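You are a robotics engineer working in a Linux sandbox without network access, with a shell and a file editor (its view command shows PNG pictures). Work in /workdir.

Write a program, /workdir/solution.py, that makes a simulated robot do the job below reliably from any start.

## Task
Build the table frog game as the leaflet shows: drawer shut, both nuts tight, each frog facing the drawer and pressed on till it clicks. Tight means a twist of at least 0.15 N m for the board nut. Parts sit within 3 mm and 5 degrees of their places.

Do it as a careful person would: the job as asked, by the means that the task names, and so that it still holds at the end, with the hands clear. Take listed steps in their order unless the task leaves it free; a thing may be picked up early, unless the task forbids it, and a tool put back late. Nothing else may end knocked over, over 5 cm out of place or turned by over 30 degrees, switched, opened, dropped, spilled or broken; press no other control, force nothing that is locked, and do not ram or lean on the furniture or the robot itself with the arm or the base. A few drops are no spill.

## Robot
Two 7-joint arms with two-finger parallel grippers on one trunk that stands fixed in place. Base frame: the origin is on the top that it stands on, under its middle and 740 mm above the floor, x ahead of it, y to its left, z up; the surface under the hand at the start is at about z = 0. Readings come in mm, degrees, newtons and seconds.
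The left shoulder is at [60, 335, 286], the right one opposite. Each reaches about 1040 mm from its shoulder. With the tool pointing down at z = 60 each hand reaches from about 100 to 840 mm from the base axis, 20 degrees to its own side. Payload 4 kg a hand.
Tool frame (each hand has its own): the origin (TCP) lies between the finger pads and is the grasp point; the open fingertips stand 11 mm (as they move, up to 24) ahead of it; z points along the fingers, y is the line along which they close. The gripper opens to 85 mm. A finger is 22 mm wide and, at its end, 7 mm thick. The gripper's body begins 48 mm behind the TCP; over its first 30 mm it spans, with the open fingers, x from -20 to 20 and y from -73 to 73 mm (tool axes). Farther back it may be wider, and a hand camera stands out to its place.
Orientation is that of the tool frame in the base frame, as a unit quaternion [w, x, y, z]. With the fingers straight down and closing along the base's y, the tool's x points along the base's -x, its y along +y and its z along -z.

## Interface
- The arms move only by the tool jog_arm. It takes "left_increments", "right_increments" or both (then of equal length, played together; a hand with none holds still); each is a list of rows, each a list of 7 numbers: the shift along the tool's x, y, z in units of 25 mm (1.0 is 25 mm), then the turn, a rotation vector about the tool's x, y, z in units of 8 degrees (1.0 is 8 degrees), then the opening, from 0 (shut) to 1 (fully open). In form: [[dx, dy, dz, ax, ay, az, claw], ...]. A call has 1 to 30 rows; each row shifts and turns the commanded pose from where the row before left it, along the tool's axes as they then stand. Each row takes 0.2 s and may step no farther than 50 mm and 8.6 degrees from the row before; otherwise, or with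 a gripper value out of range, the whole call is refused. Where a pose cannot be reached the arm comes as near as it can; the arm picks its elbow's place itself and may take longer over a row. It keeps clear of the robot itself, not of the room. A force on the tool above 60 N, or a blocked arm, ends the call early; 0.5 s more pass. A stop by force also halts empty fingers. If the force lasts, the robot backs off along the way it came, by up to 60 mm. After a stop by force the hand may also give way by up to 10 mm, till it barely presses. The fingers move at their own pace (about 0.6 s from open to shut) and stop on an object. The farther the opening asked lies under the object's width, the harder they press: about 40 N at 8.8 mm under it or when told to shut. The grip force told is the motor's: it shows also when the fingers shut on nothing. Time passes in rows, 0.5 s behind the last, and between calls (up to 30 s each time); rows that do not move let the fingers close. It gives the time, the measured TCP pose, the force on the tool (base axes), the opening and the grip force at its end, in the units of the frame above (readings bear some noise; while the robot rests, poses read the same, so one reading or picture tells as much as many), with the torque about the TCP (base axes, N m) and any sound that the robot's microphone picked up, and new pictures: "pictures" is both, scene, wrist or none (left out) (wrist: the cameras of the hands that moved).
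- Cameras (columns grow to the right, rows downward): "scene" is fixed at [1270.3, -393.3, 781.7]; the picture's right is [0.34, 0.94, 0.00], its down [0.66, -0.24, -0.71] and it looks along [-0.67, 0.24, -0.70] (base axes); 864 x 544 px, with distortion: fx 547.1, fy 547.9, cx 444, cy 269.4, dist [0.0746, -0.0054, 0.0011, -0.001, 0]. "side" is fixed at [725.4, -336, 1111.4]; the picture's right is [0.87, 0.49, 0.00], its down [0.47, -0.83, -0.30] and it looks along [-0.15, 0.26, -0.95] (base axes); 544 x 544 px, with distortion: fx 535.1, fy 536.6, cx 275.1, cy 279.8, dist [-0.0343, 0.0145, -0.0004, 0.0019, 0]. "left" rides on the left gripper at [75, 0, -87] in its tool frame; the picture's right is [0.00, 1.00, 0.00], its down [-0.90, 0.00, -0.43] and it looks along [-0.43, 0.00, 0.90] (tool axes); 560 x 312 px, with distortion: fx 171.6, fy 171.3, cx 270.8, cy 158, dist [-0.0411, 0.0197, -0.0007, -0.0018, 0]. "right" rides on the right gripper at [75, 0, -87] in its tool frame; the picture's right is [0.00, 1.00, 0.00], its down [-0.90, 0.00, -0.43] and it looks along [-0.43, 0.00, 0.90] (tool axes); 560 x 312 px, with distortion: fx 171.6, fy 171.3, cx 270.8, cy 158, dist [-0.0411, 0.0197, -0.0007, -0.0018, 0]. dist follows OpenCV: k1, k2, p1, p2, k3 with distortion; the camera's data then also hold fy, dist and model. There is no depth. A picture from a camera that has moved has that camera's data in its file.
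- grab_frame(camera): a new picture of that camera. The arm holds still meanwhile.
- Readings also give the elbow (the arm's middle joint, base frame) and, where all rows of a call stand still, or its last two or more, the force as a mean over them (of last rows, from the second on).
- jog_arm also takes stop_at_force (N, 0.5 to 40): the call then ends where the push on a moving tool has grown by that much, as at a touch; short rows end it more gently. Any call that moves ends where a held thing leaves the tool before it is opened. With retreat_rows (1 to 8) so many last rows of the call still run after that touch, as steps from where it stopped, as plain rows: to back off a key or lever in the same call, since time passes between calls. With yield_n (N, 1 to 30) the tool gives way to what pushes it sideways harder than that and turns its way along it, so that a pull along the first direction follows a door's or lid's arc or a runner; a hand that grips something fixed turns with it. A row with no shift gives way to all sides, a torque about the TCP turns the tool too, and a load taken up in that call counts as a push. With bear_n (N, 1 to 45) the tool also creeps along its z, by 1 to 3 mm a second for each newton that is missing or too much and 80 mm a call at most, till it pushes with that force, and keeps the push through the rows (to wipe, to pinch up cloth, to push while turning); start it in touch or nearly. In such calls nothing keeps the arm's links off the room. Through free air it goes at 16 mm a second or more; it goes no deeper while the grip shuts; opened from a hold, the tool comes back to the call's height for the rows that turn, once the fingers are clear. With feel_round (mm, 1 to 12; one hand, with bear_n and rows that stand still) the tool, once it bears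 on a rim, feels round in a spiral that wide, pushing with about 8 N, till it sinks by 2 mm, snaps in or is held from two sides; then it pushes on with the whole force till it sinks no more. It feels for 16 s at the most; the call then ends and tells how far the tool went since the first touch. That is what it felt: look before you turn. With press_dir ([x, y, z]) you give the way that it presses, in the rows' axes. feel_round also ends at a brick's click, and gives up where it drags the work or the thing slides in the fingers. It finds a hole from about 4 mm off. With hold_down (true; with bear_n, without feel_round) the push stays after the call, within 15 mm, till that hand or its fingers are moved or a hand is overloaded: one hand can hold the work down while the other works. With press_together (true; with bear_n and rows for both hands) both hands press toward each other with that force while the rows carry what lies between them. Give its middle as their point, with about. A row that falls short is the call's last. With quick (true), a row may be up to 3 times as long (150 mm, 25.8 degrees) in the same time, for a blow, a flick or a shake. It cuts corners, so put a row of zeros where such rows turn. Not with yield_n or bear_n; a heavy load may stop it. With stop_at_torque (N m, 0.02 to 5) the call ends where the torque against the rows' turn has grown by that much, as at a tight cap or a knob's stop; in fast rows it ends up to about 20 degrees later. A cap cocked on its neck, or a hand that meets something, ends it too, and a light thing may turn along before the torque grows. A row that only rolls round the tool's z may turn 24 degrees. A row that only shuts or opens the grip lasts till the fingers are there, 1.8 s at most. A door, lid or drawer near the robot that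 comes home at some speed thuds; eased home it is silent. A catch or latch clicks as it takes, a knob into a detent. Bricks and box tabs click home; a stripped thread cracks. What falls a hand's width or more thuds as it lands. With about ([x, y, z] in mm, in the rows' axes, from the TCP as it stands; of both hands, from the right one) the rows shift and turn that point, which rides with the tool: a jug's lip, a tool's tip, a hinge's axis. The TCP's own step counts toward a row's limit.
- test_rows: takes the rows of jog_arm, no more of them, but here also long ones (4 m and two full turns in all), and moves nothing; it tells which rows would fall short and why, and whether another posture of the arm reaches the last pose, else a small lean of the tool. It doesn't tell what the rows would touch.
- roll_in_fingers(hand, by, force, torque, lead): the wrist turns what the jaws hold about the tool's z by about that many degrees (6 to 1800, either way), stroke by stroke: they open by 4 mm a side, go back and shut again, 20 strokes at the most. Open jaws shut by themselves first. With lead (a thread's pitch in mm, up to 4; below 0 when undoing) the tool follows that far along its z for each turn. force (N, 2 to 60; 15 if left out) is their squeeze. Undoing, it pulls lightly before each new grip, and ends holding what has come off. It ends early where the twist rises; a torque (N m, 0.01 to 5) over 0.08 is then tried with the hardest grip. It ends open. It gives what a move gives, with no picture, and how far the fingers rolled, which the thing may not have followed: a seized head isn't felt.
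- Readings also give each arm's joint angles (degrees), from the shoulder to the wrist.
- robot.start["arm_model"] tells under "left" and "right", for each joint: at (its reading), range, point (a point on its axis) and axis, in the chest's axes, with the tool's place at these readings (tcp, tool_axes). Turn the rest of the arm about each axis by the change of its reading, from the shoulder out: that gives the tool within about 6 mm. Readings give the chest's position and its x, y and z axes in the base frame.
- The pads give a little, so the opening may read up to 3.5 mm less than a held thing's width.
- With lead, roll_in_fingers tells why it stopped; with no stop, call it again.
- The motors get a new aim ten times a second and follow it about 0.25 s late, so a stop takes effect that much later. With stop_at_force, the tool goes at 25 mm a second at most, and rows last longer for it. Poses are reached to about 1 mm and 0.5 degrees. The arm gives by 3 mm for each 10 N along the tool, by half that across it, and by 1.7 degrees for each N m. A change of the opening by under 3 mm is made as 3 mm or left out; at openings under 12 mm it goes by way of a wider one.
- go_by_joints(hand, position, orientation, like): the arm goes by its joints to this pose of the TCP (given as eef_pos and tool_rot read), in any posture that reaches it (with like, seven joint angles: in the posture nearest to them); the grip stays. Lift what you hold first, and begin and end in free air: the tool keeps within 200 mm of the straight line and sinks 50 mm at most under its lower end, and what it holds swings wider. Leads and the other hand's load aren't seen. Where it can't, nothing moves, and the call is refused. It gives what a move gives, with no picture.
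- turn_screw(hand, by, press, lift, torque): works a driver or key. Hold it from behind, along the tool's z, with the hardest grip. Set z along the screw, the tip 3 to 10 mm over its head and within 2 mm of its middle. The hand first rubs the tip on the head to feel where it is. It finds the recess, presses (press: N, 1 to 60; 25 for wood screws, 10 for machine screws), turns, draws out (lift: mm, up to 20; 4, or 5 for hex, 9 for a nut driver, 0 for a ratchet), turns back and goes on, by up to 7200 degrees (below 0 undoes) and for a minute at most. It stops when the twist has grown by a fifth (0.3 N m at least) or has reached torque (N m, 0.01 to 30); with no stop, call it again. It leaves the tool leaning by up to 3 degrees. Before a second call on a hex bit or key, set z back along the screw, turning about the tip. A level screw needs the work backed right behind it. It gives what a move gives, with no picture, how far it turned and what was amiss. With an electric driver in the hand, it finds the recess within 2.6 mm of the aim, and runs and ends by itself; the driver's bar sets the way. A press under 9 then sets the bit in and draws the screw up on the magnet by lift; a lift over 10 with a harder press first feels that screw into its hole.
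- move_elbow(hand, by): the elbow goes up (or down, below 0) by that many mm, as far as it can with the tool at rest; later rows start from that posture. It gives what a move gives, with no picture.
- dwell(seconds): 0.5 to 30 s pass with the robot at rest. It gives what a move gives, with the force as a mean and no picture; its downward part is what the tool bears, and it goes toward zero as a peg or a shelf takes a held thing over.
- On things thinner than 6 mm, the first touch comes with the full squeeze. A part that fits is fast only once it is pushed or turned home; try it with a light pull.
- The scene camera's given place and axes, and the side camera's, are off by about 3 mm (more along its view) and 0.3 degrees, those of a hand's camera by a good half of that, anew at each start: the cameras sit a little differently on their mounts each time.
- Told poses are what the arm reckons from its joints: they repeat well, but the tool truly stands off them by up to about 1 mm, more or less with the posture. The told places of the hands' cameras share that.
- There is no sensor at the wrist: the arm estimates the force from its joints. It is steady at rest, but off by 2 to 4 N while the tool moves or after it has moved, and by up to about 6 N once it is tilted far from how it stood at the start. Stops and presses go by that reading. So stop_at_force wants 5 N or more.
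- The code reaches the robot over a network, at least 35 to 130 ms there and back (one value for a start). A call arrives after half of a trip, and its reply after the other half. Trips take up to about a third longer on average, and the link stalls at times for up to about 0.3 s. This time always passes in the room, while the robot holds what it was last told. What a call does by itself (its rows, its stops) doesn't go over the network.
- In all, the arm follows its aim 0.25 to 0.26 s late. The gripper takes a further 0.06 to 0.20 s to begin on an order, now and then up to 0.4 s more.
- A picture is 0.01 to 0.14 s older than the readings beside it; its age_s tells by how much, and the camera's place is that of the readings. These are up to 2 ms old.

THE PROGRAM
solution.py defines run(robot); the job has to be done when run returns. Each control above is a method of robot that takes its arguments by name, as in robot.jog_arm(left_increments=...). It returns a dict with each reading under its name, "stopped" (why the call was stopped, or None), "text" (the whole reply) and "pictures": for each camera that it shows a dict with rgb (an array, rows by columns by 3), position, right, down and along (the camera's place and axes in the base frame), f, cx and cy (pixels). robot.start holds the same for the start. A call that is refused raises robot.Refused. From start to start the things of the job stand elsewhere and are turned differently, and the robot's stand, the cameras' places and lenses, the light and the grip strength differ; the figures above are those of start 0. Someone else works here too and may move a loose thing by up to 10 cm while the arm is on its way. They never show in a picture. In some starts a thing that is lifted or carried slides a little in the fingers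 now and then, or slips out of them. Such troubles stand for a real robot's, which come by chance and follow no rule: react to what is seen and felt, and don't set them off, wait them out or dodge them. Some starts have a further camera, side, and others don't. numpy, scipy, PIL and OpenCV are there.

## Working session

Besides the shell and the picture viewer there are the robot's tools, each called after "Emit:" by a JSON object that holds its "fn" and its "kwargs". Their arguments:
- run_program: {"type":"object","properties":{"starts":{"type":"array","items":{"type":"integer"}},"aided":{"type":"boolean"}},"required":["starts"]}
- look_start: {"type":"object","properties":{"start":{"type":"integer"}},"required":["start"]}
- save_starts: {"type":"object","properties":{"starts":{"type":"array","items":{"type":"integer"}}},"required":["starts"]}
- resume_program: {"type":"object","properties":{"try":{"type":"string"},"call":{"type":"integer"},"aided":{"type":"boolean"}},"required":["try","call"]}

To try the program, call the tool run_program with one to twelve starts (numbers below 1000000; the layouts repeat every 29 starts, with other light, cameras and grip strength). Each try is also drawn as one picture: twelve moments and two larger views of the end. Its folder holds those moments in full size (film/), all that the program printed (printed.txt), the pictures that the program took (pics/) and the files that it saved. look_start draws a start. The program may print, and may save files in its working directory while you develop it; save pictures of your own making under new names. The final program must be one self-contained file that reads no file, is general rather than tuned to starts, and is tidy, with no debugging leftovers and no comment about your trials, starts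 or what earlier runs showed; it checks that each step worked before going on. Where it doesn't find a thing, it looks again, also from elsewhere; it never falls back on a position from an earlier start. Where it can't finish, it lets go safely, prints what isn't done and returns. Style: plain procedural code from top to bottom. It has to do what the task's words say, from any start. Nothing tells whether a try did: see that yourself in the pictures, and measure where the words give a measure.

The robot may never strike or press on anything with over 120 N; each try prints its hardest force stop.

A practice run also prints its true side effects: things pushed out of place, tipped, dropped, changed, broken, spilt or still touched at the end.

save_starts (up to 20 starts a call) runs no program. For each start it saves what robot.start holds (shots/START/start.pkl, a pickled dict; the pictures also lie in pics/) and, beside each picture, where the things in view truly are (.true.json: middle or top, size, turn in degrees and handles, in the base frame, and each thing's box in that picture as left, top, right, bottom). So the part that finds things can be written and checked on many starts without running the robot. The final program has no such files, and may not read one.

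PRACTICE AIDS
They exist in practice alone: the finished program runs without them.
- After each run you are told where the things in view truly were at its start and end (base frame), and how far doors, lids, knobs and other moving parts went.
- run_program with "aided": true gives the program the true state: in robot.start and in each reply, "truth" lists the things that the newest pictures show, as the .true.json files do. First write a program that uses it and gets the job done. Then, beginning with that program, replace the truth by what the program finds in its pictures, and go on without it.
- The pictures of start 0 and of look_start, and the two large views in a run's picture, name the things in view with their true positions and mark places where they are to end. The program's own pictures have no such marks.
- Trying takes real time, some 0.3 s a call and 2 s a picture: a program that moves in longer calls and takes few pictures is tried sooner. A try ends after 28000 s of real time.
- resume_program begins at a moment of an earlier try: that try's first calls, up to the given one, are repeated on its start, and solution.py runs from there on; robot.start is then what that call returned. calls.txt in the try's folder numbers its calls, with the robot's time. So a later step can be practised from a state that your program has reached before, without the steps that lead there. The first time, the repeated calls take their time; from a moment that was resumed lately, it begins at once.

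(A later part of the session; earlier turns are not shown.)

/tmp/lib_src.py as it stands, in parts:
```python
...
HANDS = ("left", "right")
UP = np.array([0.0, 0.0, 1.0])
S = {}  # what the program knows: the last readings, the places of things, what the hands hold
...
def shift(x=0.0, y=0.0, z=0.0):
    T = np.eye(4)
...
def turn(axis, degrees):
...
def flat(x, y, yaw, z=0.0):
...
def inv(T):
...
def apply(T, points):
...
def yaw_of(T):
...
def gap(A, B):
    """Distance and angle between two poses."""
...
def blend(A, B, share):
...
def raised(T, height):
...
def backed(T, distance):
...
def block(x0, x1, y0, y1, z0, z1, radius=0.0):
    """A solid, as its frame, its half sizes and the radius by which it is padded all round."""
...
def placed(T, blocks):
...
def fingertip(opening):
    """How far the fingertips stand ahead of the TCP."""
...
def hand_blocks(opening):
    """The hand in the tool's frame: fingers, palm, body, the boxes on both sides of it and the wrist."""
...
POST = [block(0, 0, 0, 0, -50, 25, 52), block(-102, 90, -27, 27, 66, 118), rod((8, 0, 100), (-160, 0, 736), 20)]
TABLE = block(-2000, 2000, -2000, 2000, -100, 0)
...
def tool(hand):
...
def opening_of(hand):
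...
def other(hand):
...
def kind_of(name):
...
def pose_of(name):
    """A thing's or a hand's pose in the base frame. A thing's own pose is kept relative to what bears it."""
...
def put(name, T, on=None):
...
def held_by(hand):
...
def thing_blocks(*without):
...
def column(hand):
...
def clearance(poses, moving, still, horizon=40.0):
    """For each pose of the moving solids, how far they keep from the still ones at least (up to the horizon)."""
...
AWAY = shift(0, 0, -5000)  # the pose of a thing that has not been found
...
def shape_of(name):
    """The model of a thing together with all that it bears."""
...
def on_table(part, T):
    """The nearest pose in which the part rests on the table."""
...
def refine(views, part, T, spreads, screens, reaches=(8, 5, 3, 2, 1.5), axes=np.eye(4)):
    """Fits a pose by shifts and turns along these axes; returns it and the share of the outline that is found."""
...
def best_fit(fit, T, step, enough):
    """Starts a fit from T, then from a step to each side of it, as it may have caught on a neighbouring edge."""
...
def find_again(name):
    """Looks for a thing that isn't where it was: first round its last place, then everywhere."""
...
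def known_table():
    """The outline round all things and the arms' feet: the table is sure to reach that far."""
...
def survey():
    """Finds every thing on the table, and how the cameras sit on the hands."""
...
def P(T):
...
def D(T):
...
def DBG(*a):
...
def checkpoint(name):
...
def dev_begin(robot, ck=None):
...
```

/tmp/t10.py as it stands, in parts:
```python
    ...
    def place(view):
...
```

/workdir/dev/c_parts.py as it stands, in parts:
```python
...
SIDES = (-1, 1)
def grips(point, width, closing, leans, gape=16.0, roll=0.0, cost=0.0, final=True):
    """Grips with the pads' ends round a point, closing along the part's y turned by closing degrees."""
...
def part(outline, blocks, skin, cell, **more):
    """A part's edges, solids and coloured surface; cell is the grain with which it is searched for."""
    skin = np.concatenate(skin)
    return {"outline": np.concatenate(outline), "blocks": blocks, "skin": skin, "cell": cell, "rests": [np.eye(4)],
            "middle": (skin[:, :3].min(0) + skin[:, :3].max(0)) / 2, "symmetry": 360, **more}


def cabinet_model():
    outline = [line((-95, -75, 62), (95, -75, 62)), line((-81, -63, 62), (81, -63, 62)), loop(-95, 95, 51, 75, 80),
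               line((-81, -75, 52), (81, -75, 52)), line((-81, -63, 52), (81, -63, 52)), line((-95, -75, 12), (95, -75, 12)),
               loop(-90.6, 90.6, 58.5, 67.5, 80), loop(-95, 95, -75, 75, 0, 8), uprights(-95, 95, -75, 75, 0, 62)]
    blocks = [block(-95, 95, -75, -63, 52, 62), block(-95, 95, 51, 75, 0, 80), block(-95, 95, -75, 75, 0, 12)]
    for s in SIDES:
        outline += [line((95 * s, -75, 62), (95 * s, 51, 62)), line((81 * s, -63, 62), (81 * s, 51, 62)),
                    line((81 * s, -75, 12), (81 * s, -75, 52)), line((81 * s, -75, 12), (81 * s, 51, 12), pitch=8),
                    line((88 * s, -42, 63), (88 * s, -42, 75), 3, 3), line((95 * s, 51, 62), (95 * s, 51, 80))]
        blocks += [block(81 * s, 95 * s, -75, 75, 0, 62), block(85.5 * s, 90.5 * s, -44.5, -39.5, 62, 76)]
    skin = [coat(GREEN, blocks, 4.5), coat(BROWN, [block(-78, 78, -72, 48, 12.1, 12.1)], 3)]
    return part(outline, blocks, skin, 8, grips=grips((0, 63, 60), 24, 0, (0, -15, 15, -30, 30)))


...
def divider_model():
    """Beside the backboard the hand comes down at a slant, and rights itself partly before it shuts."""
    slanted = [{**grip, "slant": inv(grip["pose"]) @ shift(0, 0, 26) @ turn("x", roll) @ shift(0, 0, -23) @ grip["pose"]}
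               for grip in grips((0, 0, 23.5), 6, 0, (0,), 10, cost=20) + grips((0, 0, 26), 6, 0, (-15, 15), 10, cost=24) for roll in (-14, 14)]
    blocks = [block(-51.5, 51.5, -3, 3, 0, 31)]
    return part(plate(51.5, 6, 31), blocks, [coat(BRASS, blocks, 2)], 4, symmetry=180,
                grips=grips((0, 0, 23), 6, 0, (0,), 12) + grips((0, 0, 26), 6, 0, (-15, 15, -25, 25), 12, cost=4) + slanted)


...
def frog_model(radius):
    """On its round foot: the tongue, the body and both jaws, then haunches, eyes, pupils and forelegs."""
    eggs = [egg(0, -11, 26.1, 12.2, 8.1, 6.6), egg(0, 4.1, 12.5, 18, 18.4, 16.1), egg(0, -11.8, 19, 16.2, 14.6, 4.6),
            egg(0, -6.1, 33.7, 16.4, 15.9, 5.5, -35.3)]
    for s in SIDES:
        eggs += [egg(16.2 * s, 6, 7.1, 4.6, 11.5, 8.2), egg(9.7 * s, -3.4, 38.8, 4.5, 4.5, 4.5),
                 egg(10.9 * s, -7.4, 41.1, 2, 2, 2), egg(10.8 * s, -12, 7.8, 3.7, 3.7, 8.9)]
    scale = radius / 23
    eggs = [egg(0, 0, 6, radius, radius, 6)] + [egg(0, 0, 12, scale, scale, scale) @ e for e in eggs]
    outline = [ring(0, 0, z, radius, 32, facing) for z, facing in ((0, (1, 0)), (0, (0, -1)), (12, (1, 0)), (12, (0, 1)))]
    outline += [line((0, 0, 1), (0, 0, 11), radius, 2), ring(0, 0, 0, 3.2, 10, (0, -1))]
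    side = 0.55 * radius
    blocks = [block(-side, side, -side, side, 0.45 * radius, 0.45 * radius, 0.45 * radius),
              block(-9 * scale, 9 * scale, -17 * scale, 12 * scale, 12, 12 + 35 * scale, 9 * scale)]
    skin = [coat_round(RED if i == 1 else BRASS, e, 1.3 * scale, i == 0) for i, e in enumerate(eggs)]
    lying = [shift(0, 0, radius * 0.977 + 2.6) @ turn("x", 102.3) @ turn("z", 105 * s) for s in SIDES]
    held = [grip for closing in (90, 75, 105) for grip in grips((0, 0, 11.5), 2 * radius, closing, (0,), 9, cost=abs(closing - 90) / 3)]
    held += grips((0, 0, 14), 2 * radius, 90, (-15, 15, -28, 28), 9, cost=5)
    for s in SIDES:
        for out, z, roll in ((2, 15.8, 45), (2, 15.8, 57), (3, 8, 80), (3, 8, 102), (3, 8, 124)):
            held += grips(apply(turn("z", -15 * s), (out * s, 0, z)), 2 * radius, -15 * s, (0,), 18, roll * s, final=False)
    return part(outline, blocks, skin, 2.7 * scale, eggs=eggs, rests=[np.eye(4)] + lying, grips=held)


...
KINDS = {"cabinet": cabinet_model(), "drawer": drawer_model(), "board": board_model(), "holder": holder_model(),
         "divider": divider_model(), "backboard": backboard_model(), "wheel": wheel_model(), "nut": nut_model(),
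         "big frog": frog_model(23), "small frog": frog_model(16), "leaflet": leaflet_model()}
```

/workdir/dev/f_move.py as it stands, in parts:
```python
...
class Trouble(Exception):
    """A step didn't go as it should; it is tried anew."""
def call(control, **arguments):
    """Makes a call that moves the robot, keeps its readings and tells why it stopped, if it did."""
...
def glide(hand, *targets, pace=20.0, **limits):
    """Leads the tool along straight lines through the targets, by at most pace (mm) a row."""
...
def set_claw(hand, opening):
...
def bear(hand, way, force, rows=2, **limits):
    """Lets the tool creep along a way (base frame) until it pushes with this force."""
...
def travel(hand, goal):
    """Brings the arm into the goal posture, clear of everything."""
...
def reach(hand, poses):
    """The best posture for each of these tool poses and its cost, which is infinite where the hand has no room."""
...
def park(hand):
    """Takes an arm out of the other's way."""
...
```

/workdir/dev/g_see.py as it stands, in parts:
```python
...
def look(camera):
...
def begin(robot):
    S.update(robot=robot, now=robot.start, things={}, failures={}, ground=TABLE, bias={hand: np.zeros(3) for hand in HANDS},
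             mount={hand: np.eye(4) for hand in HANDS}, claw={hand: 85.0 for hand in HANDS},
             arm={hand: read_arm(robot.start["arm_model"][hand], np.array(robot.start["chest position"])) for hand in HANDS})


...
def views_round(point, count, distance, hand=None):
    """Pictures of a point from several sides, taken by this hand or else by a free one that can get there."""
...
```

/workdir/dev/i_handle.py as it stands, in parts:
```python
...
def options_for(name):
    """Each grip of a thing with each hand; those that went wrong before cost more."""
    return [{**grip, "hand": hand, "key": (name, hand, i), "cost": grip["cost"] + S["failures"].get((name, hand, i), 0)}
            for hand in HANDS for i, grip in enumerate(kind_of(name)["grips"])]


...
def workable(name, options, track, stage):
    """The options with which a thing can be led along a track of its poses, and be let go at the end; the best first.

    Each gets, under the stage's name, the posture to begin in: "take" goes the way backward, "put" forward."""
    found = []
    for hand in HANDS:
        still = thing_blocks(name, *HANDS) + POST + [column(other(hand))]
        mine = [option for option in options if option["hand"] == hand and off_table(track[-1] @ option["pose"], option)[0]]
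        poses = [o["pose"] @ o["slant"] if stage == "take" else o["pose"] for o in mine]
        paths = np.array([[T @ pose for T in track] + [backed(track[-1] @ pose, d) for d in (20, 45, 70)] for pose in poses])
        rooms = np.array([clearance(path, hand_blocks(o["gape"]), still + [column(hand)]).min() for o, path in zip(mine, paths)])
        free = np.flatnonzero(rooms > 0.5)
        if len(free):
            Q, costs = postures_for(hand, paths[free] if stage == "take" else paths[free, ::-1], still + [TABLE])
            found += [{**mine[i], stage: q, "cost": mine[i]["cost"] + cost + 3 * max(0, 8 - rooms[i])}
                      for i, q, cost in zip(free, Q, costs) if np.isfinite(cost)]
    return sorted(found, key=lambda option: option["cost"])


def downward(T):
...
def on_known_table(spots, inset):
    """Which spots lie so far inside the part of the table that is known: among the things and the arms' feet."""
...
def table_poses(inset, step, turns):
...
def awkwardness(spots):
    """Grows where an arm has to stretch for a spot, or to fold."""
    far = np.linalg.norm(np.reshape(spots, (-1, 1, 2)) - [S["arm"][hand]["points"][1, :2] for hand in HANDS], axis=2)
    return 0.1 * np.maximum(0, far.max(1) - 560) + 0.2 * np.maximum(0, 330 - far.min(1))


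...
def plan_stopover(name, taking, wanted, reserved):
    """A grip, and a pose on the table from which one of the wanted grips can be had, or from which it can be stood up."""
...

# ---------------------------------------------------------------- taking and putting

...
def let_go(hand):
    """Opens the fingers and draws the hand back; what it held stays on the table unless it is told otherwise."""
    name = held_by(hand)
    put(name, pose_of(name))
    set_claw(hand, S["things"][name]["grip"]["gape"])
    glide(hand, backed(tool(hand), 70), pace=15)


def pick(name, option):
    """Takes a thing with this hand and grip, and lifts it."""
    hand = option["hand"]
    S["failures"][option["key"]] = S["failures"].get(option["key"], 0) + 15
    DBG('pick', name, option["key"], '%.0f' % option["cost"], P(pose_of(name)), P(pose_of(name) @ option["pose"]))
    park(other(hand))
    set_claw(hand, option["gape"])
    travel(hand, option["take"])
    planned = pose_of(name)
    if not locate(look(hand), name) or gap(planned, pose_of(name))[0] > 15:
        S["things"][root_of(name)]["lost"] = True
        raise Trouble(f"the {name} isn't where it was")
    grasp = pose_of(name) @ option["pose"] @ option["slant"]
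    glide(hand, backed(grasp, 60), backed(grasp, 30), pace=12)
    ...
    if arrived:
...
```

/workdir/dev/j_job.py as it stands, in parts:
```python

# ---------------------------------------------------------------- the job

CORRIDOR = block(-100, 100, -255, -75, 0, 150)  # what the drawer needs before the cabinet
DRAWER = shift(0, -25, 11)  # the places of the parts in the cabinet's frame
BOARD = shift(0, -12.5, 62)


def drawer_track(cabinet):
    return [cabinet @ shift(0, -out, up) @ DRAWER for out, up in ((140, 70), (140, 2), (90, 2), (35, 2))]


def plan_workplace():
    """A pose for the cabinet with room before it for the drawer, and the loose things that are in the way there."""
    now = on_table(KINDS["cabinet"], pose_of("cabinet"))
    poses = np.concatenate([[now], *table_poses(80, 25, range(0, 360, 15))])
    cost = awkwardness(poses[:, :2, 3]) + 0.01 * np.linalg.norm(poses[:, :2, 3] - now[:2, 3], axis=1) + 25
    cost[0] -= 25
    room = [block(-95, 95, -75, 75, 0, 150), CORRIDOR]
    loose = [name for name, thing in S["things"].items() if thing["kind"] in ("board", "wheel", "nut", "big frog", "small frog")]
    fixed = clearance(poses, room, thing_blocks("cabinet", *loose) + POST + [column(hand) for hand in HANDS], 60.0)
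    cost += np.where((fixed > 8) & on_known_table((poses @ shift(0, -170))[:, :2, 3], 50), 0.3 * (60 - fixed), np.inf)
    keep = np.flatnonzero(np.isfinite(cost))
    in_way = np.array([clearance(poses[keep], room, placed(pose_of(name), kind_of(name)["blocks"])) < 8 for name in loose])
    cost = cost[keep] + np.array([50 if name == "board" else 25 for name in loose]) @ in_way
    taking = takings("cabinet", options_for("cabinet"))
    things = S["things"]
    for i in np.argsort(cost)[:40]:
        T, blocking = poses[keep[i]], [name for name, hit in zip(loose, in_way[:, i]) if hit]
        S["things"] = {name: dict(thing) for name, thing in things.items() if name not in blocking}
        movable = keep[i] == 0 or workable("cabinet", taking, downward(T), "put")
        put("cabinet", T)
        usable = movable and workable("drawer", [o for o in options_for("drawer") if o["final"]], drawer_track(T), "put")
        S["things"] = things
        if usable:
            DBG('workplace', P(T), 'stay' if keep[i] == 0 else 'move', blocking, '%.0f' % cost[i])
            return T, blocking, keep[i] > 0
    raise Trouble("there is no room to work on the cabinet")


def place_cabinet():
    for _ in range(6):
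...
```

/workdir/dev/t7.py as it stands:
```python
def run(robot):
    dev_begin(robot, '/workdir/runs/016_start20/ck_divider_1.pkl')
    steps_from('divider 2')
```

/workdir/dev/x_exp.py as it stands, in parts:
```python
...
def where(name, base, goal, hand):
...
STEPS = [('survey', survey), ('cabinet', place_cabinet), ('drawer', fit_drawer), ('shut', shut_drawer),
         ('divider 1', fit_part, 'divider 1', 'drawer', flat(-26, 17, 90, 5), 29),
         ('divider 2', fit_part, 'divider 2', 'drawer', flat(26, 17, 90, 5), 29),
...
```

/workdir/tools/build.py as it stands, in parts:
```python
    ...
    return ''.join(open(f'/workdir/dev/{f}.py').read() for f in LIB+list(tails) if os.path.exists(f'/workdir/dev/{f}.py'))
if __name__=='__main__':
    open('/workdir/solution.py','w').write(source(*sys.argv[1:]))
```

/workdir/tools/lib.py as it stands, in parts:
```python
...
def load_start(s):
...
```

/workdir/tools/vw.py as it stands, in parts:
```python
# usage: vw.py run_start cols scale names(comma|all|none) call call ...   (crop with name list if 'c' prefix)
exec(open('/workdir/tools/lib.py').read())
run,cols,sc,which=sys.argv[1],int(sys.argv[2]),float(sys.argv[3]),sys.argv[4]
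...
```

```bash
cd /workdir && cp -r dev /tmp/dev_bak1 && python3 - <<'EOF'
def sub(path, old, new, count=1):
    s=open(path).read(); assert s.count(old)>=1, (path, old); open(path,'w').write(s.replace(old,new,count))

sub('dev/c_parts.py','"symmetry": 360, **more}','"symmetry": 360, "round": False, **more}')
sub('dev/c_parts.py','''    for s in SIDES:
        for out, z, roll in''','''    held = [{**grip, "cost": grip["cost"] + 15 * (grip["pose"][1, 0] > 0)} for grip in held]  # its turn shows best from the front
    for s in SIDES:
        for out, z, roll in''')
sub('dev/c_parts.py','eggs=eggs, rests=','eggs=eggs, round=True, rests=')
sub('dev/f_move.py','''    for hand in HANDS:
        name = held_by(hand)
        if name and''','''    S["clicks"] += any(word in str(S["now"].get("heard")) for word in ("snap", "click"))
    for hand in HANDS:
        name = held_by(hand)
        if name and''')
sub('dev/f_move.py','''            put(name, pose_of(name))
            S["things"][name]["lost"] = True
''','''            put(name, pose_of(name))
            S["lost"].add(name)
''')
sub('dev/g_see.py','failures={}, ground=TABLE,','failures={}, lost=set(), fast=set(), clicks=0, ground=TABLE,')

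s=open('dev/i_handle.py').read()
a=s.index('# ---------------------------------------------------------------- taking and putting')
s=s[:a]+'''# ---------------------------------------------------------------- keeping track of things

def locate(view, name, slack=3.0):
    """Corrects the pose of a thing, after that of what bears it, by a picture; slack is how far off it may be."""
    part, on = shape_of(name), S["things"][name]["on"]
    if on:
        locate(view, on, slack)
    T = pose_of(name)
    if on:
        spreads, axes = np.array([0.6, 0.6, 0.4, 1, 0.4, 0.4]) * slack, T
    else:
        rocking = 0.2 if T[2, 2] > 0.9 else 2.5
        spreads, axes = np.array([slack, slack, 0.3 * slack, rocking, rocking, slack]), np.eye(4)
        T = on_table(part, T) if slack > 1 else T
    spreads[5] = 0.01 if part["symmetry"] <= 10 else 12 if part["round"] else spreads[5]
    fit = lambda T: refine([view], part, T, spreads, thing_blocks(name), (4, 3, 2, 1.5), axes)
    leans = (0, -5, 5, -10, 10) if on == "holder" else (0,)
    T, share = max((best_fit(fit, T @ turn("x", lean), 4, 0.6 * (lean == 0)) for lean in leans), key=lambda result: result[1])
    DBG('  locate', name, '%.2f' % share, D(inv(pose_of(name)) @ T))
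    if share < 0.5:
        S["lost"].add(name)
        raise Trouble(f"the {name} isn't where it was")
    put(name, T, on)


def inspect(name, count=1):
    """Corrects the pose of a thing by pictures taken for the purpose; one of them at least has to show it there."""
    for view in views_round(apply(pose_of(name), kind_of(name)["middle"]), count, 220):
        lost = set(S["lost"])
        try:
            locate(view, name)
            return True
        except Trouble:
            S["lost"] = lost
    return False


def see_held(view, hand):
    """Corrects, by a picture, how a thing sits in the fingers: it may have slid down or swung between the pads."""
    name = held_by(hand)
    part, axes = kind_of(name), tool(hand) @ shift(0, 0, fingertip(opening_of(hand)) - 8)
    axes = axes @ turn("y", np.degrees(np.arctan2(-axes[2, 0], -axes[2, 2])))
    spreads = [1, 0.5, 4, 0.5 if part["round"] else 1.5, 4, 0.01 if part["symmetry"] <= 10 else 8 if part["round"] else 1.5]
    part = {**part, "middle": apply(inv(pose_of(name)), axes[:3, 3])}
    fits = [refine([view], part, raised(pose_of(name), -down), spreads, thing_blocks(name), (8, 5, 3, 2, 1.5), axes) for down in (0, 5, 10)]
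    T, share = fits[np.argmax([share for _, share in fits] + np.array([0.03, 0, 0]))]
    DBG('  held', name, '%.2f' % share, D(S["things"][name]["grip"]["pose"] @ inv(inv(T) @ tool(hand))))
    if share > 0.45:
        put(name, T, hand)


def find_lost():
    """Looks again for each thing that wasn't where it was thought to be."""
    for name in S["things"]:
        if name in S["lost"]:
            if pose_of(name)[2, 3] < -1000 or not inspect(name, 2):
                find_again(name)
            S["lost"].discard(name)


# ---------------------------------------------------------------- taking and putting

def let_go(hand):
    """Opens the fingers and draws the hand back; what it held stays on the table unless it is told otherwise."""
    name = held_by(hand)
    put(name, pose_of(name))
    set_claw(hand, S["things"][name]["grip"]["gape"])
    glide(hand, backed(tool(hand), 70), pace=15)


def come_near(option):
    """Brings a hand, with its fingers set, to where it begins its way to a grip."""
    park(other(option["hand"]))
    set_claw(option["hand"], option["gape"])
    travel(option["hand"], option["take"])


def pick(name, option):
    """Takes a thing with this hand and grip, and lifts it."""
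    hand = option["hand"]
    S["failures"][option["key"]] = S["failures"].get(option["key"], 0) + 15
    DBG('pick', name, option["key"], '%.0f' % option["cost"], P(pose_of(name)), P(pose_of(name) @ option["pose"]))
    come_near(option)
    planned = pose_of(name)
    locate(look(hand), name)
    if gap(planned, pose_of(name))[0] > 15:
        raise Trouble(f"the {name} has moved")
    grasp = pose_of(name) @ option["pose"] @ option["slant"]
    glide(hand, backed(grasp, 60), backed(grasp, 30), pace=12)
    glide(hand, grasp, pace=5, stop_at_force=10)
    arrived = gap(tool(hand), grasp)[0] < 3
    if arrived:
        glide(hand, blend(grasp, pose_of(name) @ option["pose"], 0.65), pace=2)
        set_claw(hand, 0)
    DBG('  grasp', D(inv(grasp) @ tool(hand)), 'opening', opening_of(hand), 'of', option["width"], S["now"][hand + "_grip_force"])
    if not arrived or abs(opening_of(hand) - option["width"] + 1) > 4.5:
        set_claw(hand, option["gape"])
        glide(hand, backed(tool(hand), 70), pace=15)
        S["lost"].add(name)
        raise Trouble(f"the fingers didn't get hold of the {name}")
    x, _, z = (inv(tool(hand)) @ pose_of(name) @ option["pose"])[:3, 3]
    S["things"][name].update(on=hand, pose=shift(x, 0, z) @ inv(option["pose"]), grip=option)
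    glide(hand, raised(tool(hand), 25), pace=6)
    glide(hand, backed(tool(hand), 45), pace=12)
    S["failures"][option["key"]] -= 15
    see_held(look(hand), hand)


def holding(name, T):
    """The tool pose that brings a held thing into this pose."""
    return T @ inv(S["things"][name]["pose"])


def set_down(hand, T):
    """Lowers the held thing onto the table."""
    name = held_by(hand)
    see_held(look(hand), hand)
    glide(hand, holding(name, raised(T, 60)), holding(name, raised(T, 20)), pace=12)
    glide(hand, holding(name, raised(T, -2)), pace=4, stop_at_force=7)
    DBG('  set down', name, D(inv(T) @ pose_of(name)), S["now"][hand + "_ft_force"])
    if pose_of(name)[2, 3] - T[2, 3] > 7:
        glide(hand, raised(tool(hand), 60), pace=12)
        raise Trouble(f"something is in the way under the {name}")
    let_go(hand)
    put(name, on_table(kind_of(name), pose_of(name)))
    locate(look(hand), name)


def carry(name, option):
    """Takes a thing, unless the hand has it already, and brings it to the start of the option's track."""
    if not held_by(option["hand"]):
        pick(name, option)
    park(other(option["hand"]))
    travel(option["hand"], option["put"])


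def takings(name, options):
    """Of these options, the ones by which a thing can be taken now; or the one by which it is held."""
    thing = S["things"][name]
    if thing["on"] in HANDS:
        return [{**thing["grip"], "pose": inv(thing["pose"]), "cost": 0}]
    return workable(name, options, downward(pose_of(name))[1:], "take")


def finals(name):
    return sorted((option for option in options_for(name) if option["final"]), key=lambda option: option["cost"])


def move_aside(name, wanted, reserved=()):
    _, option, T = plan_stopover(name, takings(name, options_for(name)), wanted, reserved)
    if option is None:
        raise Trouble(f"there is no way to move the {name} to a free spot")
    DBG('stopover', name, P(T))
    carry(name, option)
    set_down(option["hand"], T)


def fetch(name, track):
    """Brings a thing to the start of a track, in a grip that can lead it along that; returns the hand."""
    for _ in range(4):
        ending = workable(name, finals(name), track, "put")
        direct = workable(name, [option for option in takings(name, ending) if option["final"]], track, "put")
        DBG('fetch', name, len(ending), len(direct), ['%.0f' % o["cost"] for o in direct[:3]])
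        if direct:
            carry(name, direct[0])
            return direct[0]["hand"]
        if not ending:
            break
        move_aside(name, ending)
    raise Trouble(f"no grip leads the {name} to its place")


def reach_for(name, ways, track):
    """Brings an empty hand, in the best of these grips, to the last of a thing's poses; returns the hand and the grip."""
    options = workable(name, [{**grip, "hand": hand} for hand in HANDS for grip in ways], track, "take")
    if not options:
        raise Trouble(f"no hand gets at the {name}")
    come_near(options[0])
    glide(options[0]["hand"], track[-1] @ options[0]["pose"], pace=10, stop_at_force=12)
    return options[0]["hand"], options[0]["pose"]


def look_at_work(hand, base, slack):
    """Corrects, by one picture, the poses of what a hand holds and of the thing that it is to go into."""
    view = look(hand)
    see_held(view, hand)
    locate(view, base, slack)


def aim(hand, base, goal):
    """Brings the held thing into a pose given in another thing's frame, by pictures that show them both."""
    name = held_by(hand)
    for slack in (3, 1, 1, 1):
        look_at_work(hand, base, slack)
        far, angle = gap(pose_of(name), pose_of(base) @ goal)
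        DBG('  aim', D(inv(pose_of(base) @ goal) @ pose_of(name)))
        glide(hand, holding(name, pose_of(base) @ goal), pace=10, stop_at_force=12)
        if far < 2 and angle < 1.5:
            return


def insert(hand, base, goal, depth, way=-UP):
    """Leads the held thing along a way, by depth, into its goal; where it catches, it feels for the opening.

    The goal and the way are given in the base's frame."""
    name = held_by(hand)

    def left():
        return (goal - inv(pose_of(base)) @ pose_of(name))[:3, 3] @ way

    def slide(far, **limits):
        glide(hand, shift(*pose_of(base)[:3, :3] @ way * far) @ tool(hand), pace=4, **limits)
        DBG('  slid', D(inv(pose_of(base) @ goal) @ pose_of(name)), S["now"][hand + "_ft_force"])

    for feel in (2, 3, 4):
        aim(hand, base, shift(*-(depth + 4) * way) @ goal)
        slide(left() + 1, stop_at_force=7)
        if left() > max(depth - 4, depth / 2):
            bear(hand, pose_of(base)[:3, :3] @ way, 9, feel_round=feel)
            DBG('  felt', D(inv(pose_of(base) @ goal) @ pose_of(name)), S["now"][hand + "_ft_force"])
        if 2 < left() < depth - 2:
            slide(left() + 1, stop_at_force=7)
        see_held(look(hand), hand)
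        DBG('  inserted', D(inv(pose_of(base) @ goal) @ pose_of(name)), S["now"][hand + "_ft_force"])
        if left() < 2 + 0.06 * depth:
            return
        slide(left() - depth - 8)
    raise Trouble(f"the {name} doesn't go into the {base}")
'''
s=s.replace('''    return 0.1 * np.maximum(0, far.max(1) - 560) + 0.2 * np.maximum(0, 330 - far.min(1))''',
'''    near = np.minimum(far.min(1) - 330, np.linalg.norm(np.reshape(spots, (-1, 2)), axis=1) - 280)
    return 0.1 * np.maximum(0, far.max(1) - 560) + 0.2 * np.maximum(0, -near)''')
open('dev/i_handle.py','w').write(s)

open('dev/j_job.py','w').write('''

# ---------------------------------------------------------------- the job

PLACES = {  # in the leaflet's order: what each part goes into, its pose in that, and how deep it goes in
    "drawer": ("cabinet", shift(0, -25, 11), 126),
    "divider 1": ("drawer", flat(-26, 17, 90, 5), 29), "divider 2": ("drawer", flat(26, 17, 90, 5), 29),
    "board": ("cabinet", shift(0, -12.5, 62), 14),
    "nut 1": ("cabinet", shift(-88, -42, 70), 6), "nut 2": ("cabinet", shift(88, -42, 70), 6),
    "small frog 1": ("board", shift(-60, 32.5, 8), 7), "small frog 2": ("board", shift(60, 32.5, 8), 7),
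    "big frog": ("board", shift(0, 32.5, 8), 7),
    "wheel": ("board", shift(0, -27.5, 16.3), 11),
    "backboard": ("cabinet", shift(0, 63, 62), 18)}
WORKROOM = [block(-95, 95, -75, 75, 0, 150), block(-100, 100, -255, -75, 0, 150),  # the cabinet and the drawer's way to it
            block(-88, 88, -42, -42, 250, 400, 100)]  # the hand as it turns the nuts


def home_of(name):
    base, goal, _ = PLACES[name]
    return pose_of(base) @ goal


def track_of(name):
    """The poses through which a part is led to its place."""
    if name == "drawer":
        return [home_of(name) @ shift(0, -out, up) for out, up in ((140, 70), (140, 2), (90, 2), (35, 2))]
    return [raised(home_of(name), height) for height in (PLACES[name][2] + 55, PLACES[name][2] + 15, 0)]


def is_in(name):
    return S["things"][name]["on"] == PLACES[name][0]


def sits(name):
    """Whether a part is in its place, as last seen; a nut or the wheel may be turned about its axis."""
    home, T = home_of(name), pose_of(name)
    far = np.linalg.norm(apply(home, kind_of(name)["middle"]) - apply(T, kind_of(name)["middle"]))
    axes = {"nut": [2], "wheel": [0]}.get(S["things"][name]["kind"], [0, 1, 2])
    return is_in(name) and far < 2.5 and all(home[:3, i] @ T[:3, i] > np.cos(np.radians(4)) for i in axes)


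def can_be_built():
    """Whether, with the cabinet where it is now thought to be, each part can be led to its place in its turn."""
    for name, (base, _, _) in PLACES.items():
        options = workable(name, finals(name), track_of(name), "put")
        if not options or (name == "backboard" and not takings(name, options)):
            return False
        put(name, home_of(name), base)
    return True


def plan_workplace():
    """A pose for the cabinet with room to work on it, and the loose things that are in the way there."""
    now = on_table(KINDS["cabinet"], pose_of("cabinet"))
    poses = np.concatenate([[now], *table_poses(80, 25, range(0, 360, 15))])
    cost = awkwardness(poses[:, :2, 3]) + 0.01 * np.linalg.norm(poses[:, :2, 3] - now[:2, 3], axis=1) + 25
    cost[0] -= 25
    loose = [name for name in PLACES if S["things"][name]["on"] is None and name != "drawer"]
    fixed = clearance(poses, WORKROOM, thing_blocks("cabinet", *loose) + POST + [column(hand) for hand in HANDS], 60.0)
    cost += np.where((fixed > 8) & on_known_table((poses @ shift(0, -170))[:, :2, 3], 50), 0.3 * (60 - fixed), np.inf)
    keep = np.flatnonzero(np.isfinite(cost))
    in_way = np.array([clearance(poses[keep], WORKROOM, placed(pose_of(name), kind_of(name)["blocks"])) < 8 for name in loose])
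    cost = cost[keep] + np.array([50 if name == "board" else 25 for name in loose]) @ in_way
    taking = takings("cabinet", options_for("cabinet"))
    things = S["things"]
    for i in np.argsort(cost)[:40]:
        T, blocking = poses[keep[i]], [name for name, hit in zip(loose, in_way[:, i]) if hit]
        S["things"] = {name: {**thing, "pose": AWAY} if name in blocking else dict(thing) for name, thing in things.items()}
        movable = keep[i] == 0 or workable("cabinet", taking, downward(T), "put")
        put("cabinet", T)
        usable = movable and can_be_built()
        S["things"] = things
        if usable:
            DBG('workplace', P(T), 'stay' if keep[i] == 0 else 'move', blocking, '%.0f' % cost[i])
            return T, blocking, keep[i] > 0
    raise Trouble("there is no room to work on the cabinet")


def place_cabinet():
    """Makes room to work on the cabinet, by moving it or what lies near it."""
    for _ in range(6):
        T, blocking, move = plan_workplace()
        if blocking:
            move_aside(blocking[0], finals(blocking[0]), placed(T, WORKROOM))
        elif move:
            set_down(fetch("cabinet", downward(T)), T)
        else:
            return
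    raise Trouble("the cabinet didn't get to a place with room")


def leave(hand, T):
    """Lets go of a part that has been put in, and looks how it sits."""
    name = held_by(hand)
    let_go(hand)
    put(name, T, PLACES[name][0])
    locate(look(hand), name)
    DBG('  left', name, D(inv(home_of(name)) @ pose_of(name)))


def fit_drawer(name):
    """Slides the drawer in as far as the fingers allow, then pushes it shut by its knob."""
    base, goal, depth = PLACES[name]
    if not is_in(name):
        place_cabinet()
        hand = fetch(name, track_of(name))
        aim(hand, base, shift(0, -140, 15) @ goal)
        insert(hand, base, shift(0, -36, 2) @ goal, depth - 36, np.array([0.0, 1.0, 0.0]))
        leave(hand, home_of(name) @ shift(0, -35))
    pushes = grips((0, -87, 17), 0, 90, (0,), 0) + grips((0, -88, 17), 0, 90, (-15, 15, -30, 30), 0)
    home = home_of(name)
    hand, push = reach_for(name, pushes, [home, pose_of(name) @ shift(0, -12)])
    glide(hand, home @ shift(0, 4) @ push, pace=4, stop_at_force=8)
    DBG('  pushed', D(inv(home) @ tool(hand) @ inv(push)), S["now"][hand + "_ft_force"])
    put(name, home @ shift(0, min(0, (inv(home) @ tool(hand) @ inv(push))[1, 3])), base)
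    back = shift(*-15 * home[:3, 1]) @ tool(hand)
    glide(hand, back, backed(back, 70), pace=15)
    S["lost"].add(name)


def lower_in(name):
    """Lowers a part into its place."""
    hand = fetch(name, track_of(name))
    insert(hand, *PLACES[name])
    if name == "backboard": DBG('  deeper', glide(hand, raised(tool(hand), -15), pace=3, stop_at_force=7), D(inv(home_of(name)) @ pose_of(name)))
    leave(hand, home_of(name))


def fit_nut(name):
    """Sets a nut on its stud and turns it down till it is tight."""
    base, goal, depth = PLACES[name]
    if is_in(name):
        hand, _ = reach_for(name, finals(name), [pose_of(name)])
    else:
        hand = fetch(name, track_of(name))
        aim(hand, base, raised(goal, depth + 4))
        glide(hand, holding(name, home_of(name)), pace=3, stop_at_force=6)
        DBG('  nut down', D(inv(home_of(name)) @ pose_of(name)), S["now"][hand + "_ft_force"])
        put(name, pose_of(name), base)
    within = inv(tool(hand)) @ pose_of(name)
    for _ in range(2):
        stopped = call("roll_in_fingers", hand=hand, by=1800, force=20, torque=0.25, lead=1)
        DBG('  rolled', D(inv(home_of(name)) @ tool(hand) @ within))
        if stopped:
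            break
    tight = "twist" in str(stopped)
    put(name, home_of(name) if tight else tool(hand) @ within, base)
    S["claw"][hand] = 45
    glide(hand, backed(tool(hand), 70), pace=15)
    locate(look(hand), name)
    DBG('  left', name, D(inv(home_of(name)) @ pose_of(name)))
    if tight and sits(name):
        S["fast"].add(name)


def fit_frog(name):
    """Sets a frog on its peg and presses it on till it clicks: by its foot, and on its head if that doesn't do."""
    base, goal, depth = PLACES[name]
    clicks = S["clicks"]
    if is_in(name):
        top = kind_of(name)["skin"][:, 2].max()
        hand, _ = reach_for(name, grips((0, 4, top + 12), 0, 90, (0,), 0), [pose_of(name)])
        bear(hand, -UP, 45, 15)
        DBG('  pressed on top', D(inv(home_of(name)) @ tool(hand)), S["now"][hand + "_ft_force"])
        glide(hand, backed(tool(hand), 70), pace=15)
        S["lost"].add(name)
    else:
        hand = fetch(name, track_of(name))
        insert(hand, base, raised(goal, 2), depth - 2)
        for force in (12, 17, 22, 27, 32):
            if S["clicks"] == clicks:
                bear(hand, -UP, force, 8)
                DBG('  pressed', force, D(inv(home_of(name)) @ pose_of(name)), S["now"][hand + "_ft_force"])
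        if S["clicks"] == clicks: DBG('  pull', glide(hand, raised(tool(hand), 5), pace=1, stop_at_force=7), D(inv(home_of(name)) @ pose_of(name)), bear(hand, -UP, 28, 10), D(inv(home_of(name)) @ pose_of(name)))
        S["fast"] |= {name} if S["clicks"] > clicks else set()
        leave(hand, home_of(name) @ turn("z", yaw_of(inv(home_of(name)) @ pose_of(name))))
    if S["clicks"] > clicks:
        S["fast"].add(name)


def is_done(name):
    return sits(name) and (name in S["fast"] or not name.startswith(("nut", "small frog", "big frog")))


def get_ready(name):
    """Before a part is worked on: finds what was lost and empties the hands of anything else."""
    find_lost()
    for hand in HANDS:
        if held_by(hand) not in (None, name) and not (held_by(hand) == "cabinet" and name == "drawer"):
            move_aside(held_by(hand), finals(held_by(hand)))


def build(name):
    """Works on a part until it is seen to be in its place."""
    step = {"drawer": fit_drawer, "nut": fit_nut, "small frog": fit_frog, "big frog": fit_frog}.get(S["things"][name]["kind"], lower_in)
    for _ in range(5):
        try:
            get_ready(name)
            if is_done(name):
                return
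            step(name)
        except Trouble as trouble:
            print(f"{name}: {trouble}")
            DBG('TROUBLE', name, trouble)
    raise Trouble(f"the {name} didn't get into its place")
''')
s=open('dev/g_see.py').read()
s=s.replace('''    park(other(hand))
    Q, cost = reach(hand, poses)''','''    park(other(hand))
    if not held_by(hand) and S["claw"][hand] < 85 and clearance(tool(hand), hand_blocks(85), thing_blocks())[0] > 3:
        set_claw(hand, 85)
    Q, cost = reach(hand, poses)''')
open('dev/g_see.py','w').write(s)
EOF
cat > dev/t8.py <<'EOF'


def true_report():
    truth = {}
    for camera in ('scene', 'side', 'left', 'right'):
        try: r = S['robot'].robot.grab_frame(camera=camera)
        except Exception as e: continue
        for t in r.get('truth') or []: truth[t['name'], tuple(t['centre'])] = t
    pickle.dump(list(truth.values()), open('truth_end.pkl', 'wb'))


def build_from(first):
    try:
        for name in list(PLACES)[list(PLACES).index(first):]:
            build(name); checkpoint(name)
        print('ALL DONE')
    except Trouble as t: print('GAVE UP', t)
    true_report()
EOF
cat > dev/t9.py <<'EOF'


def run(robot):
    dev_begin(robot)
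    survey(); checkpoint('survey')
    build_from('drawer')
EOF
cat > /tmp/t14.py <<'EOF'
exec(open('/workdir/tools/lib.py').read())
def layout(s):
    load_start(s); S['failures']={}
    for n,t in S['things'].items():
        if 'frog' in n and t['true']['tilt']>30: t['pose']=t['pose']@shift(*-apply(KINDS[t['kind']]['rests'][1],KINDS[t['kind']]['middle'])*[1,1,0])@KINDS[t['kind']]['rests'][1]
    ds=sorted(('divider 1','divider 2'),key=lambda n:(inv(pose_of('holder'))@pose_of(n))[1,3]); Ts=[pose_of(n) for n in ds]
    for n,T in zip(('divider 1','divider 2','backboard'),Ts+[pose_of('backboard')]): put(n,T,'holder')
    S["table"]=known_table()
if __name__=='__main__':
  for s in map(int,sys.argv[1:]):
    layout(s); t=time.time()
    try:
        T,bl,mv=plan_workplace(); dt=time.time()-t
        for b in bl: put(b,AWAY)
        put('cabinet',T); out=[]
        for n in PLACES:
            ending=workable(n,finals(n),track_of(n),'put')
            if n not in bl:
                tk=takings(n,options_for(n)); d=takings(n,ending)
                out.append(n[:3]+(':%.0f'%d[0]['cost'] if d else ':S%.0f'%plan_stopover(n,tk,ending,())[0]))
            put(n,home_of(n),PLACES[n][0])
        print('   ',s,'%.1fs'%dt,*out)
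    except Trouble as e: print(s,e)
EOF
python3 tools/build.py x_dbg t8 t9 && python3 -c "import solution" && (OMP_NUM_THREADS=1 python3 /tmp/t14.py $(seq 0 14) > /tmp/o1 2>&1 & OMP_NUM_THREADS=1 python3 /tmp/t14.py $(seq 15 28) > /tmp/o2 2>&1; wait; cat /tmp/o1 /tmp/o2 | sed 's/ *0.0 c0 workplace//; s/ 0.0 | yaw//; s/ tilt 0.0//' | paste - -)
```

```text
Traceback (most recent call last):	  File "/tmp/t14.py", line 1, in <module>
  File "<string>", line 5, in <module>	AttributeError: 'function' object has no attribute 'source'
Traceback (most recent call last):	  File "/tmp/t14.py", line 1, in <module>
  File "<string>", line 5, in <module>	AttributeError: 'function' object has no attribute 'source'
```

```bash
cd /workdir && ls && cat tools/lib.py && cat tools/build.py && wc -l dev/*.py && cat /tmp/t14.py
```

```text
dev
pics
runs
shots
solution.py
start0
tools
v
import sys,pickle,glob,os,json
sys.path.insert(0,'/workdir/tools')
from mont import mont
import build
exec(compile(build.source('x_dbg'),'/tmp/lib_src.py','exec')); open('/tmp/lib_src.py','w').write(build.source('x_dbg'))
class Fake:
    class Refused(Exception): pass
def true_things(s):
    out={}
    for f in sorted(glob.glob(f'/workdir/shots/{s}/pics/*.true.json')):
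        for t in json.load(open(f))['things']: out[(t['name'],tuple(t['centre']))]=t
    return list(out.values())
def load_start(s):
    r=Fake(); r.start=pickle.load(open(f'/workdir/shots/{s}/start.pkl','rb')); begin(r); things_from_truth(true_things(s)); return r
def rundir(run):
    a=str(run).split('_'); return glob.glob('/workdir/runs/%03d_start%s'%(int(a[0]),a[1] if len(a)>1 else '*'))[0]
def V(run,n):
    v=pickle.load(open(rundir(run)+f'/{n}.pkl','rb')); v['soft']=cv2.GaussianBlur(np.float32(v['rgb']),(0,0),0.6); return v
def names(run,pre): return [os.path.basename(f)[:-4] for f in sorted(glob.glob(rundir(run)+f'/{pre}*.pkl'))]
def draw(v,items=(),s=2,crop=None,pad=25,blocks=()):
    im=cv2.resize(v['rgb'][...,::-1],None,fx=s,fy=s,interpolation=cv2.INTER_CUBIC); allp=[]
    for it in items:
        part,T=it[:2]
        p,a=visible_outline(v,part,T,it[2] if len(it)>2 else ())
        if not len(p): continue
        uv=project(v,apply(T,p))[0]; allp.append(uv)
        for q in uv: cv2.circle(im,(int((q[0]+.5)*s*16-8),int((q[1]+.5)*s*16-8)),14,(255,0,255),-1,cv2.LINE_AA,4)
    for fr,hf,r in blocks:
        hf=hf+r; o=cage(-hf[0],hf[0],-hf[1],hf[1],-hf[2],hf[2],1.5); uv,d=project(v,apply(fr,o[:,:3]))
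        for q in uv[d>10]: cv2.circle(im,(int((q[0]+.5)*s),int((q[1]+.5)*s)),0,(0,255,0),-1)
    if isinstance(crop,str) and allp:
        a=np.vstack(allp); crop=[*np.maximum(a.min(0)-pad,0).astype(int),*(a.max(0)+pad).astype(int)]
    if crop is not None and not isinstance(crop,str): im=im[int(max(0,crop[1])*s):int(crop[3]*s),int(max(0,crop[0])*s):int(crop[2]*s)]
    return im
import sys,glob
LIB=['a_math','b_kin','c_shapes','c_parts','d_edges','e_space','f_move','g_see','h_find','i_handle','j_job']
import os
def source(*tails):
    return ''.join(open(f'/workdir/dev/{f}.py').read() for f in LIB+list(tails) if os.path.exists(f'/workdir/dev/{f}.py'))
if __name__=='__main__':
    open('/workdir/solution.py','w').write(source(*sys.argv[1:]))
   84 dev/a_math.py
   93 dev/b_kin.py
  155 dev/c_parts.py
  117 dev/c_shapes.py
  140 dev/d_edges.py
  201 dev/e_space.py
  107 dev/f_move.py
   72 dev/g_see.py
  269 dev/h_find.py
  316 dev/i_handle.py
  205 dev/j_job.py
   26 dev/t0.py
   21 dev/t1.py
    6 dev/t2.py
    7 dev/t3.py
    7 dev/t4.py
   22 dev/t5.py
   22 dev/t6.py
    5 dev/t7.py
   18 dev/t8.py
    6 dev/t9.py
   55 dev/x_dbg.py
   65 dev/x_exp.py
 2019 total
exec(open('/workdir/tools/lib.py').read())
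def layout(s):
    load_start(s); S['failures']={}
    for n,t in S['things'].items():
        if 'frog' in n and t['true']['tilt']>30: t['pose']=t['pose']@shift(*-apply(KINDS[t['kind']]['rests'][1],KINDS[t['kind']]['middle'])*[1,1,0])@KINDS[t['kind']]['rests'][1]
    ds=sorted(('divider 1','divider 2'),key=lambda n:(inv(pose_of('holder'))@pose_of(n))[1,3]); Ts=[pose_of(n) for n in ds]
    for n,T in zip(('divider 1','divider 2','backboard'),Ts+[pose_of('backboard')]): put(n,T,'holder')
    S["table"]=known_table()
if __name__=='__main__':
  for s in map(int,sys.argv[1:]):
    layout(s); t=time.time()
    try:
        T,bl,mv=plan_workplace(); dt=time.time()-t
        for b in bl: put(b,AWAY)
        put('cabinet',T); out=[]
        for n in PLACES:
            ending=workable(n,finals(n),track_of(n),'put')
            if n not in bl:
                tk=takings(n,options_for(n)); d=takings(n,ending)
                out.append(n[:3]+(':%.0f'%d[0]['cost'] if d else ':S%.0f'%plan_stopover(n,tk,ending,())[0]))
            put(n,home_of(n),PLACES[n][0])
        print('   ',s,'%.1fs'%dt,*out)
    except Trouble as e: print(s,e)
```

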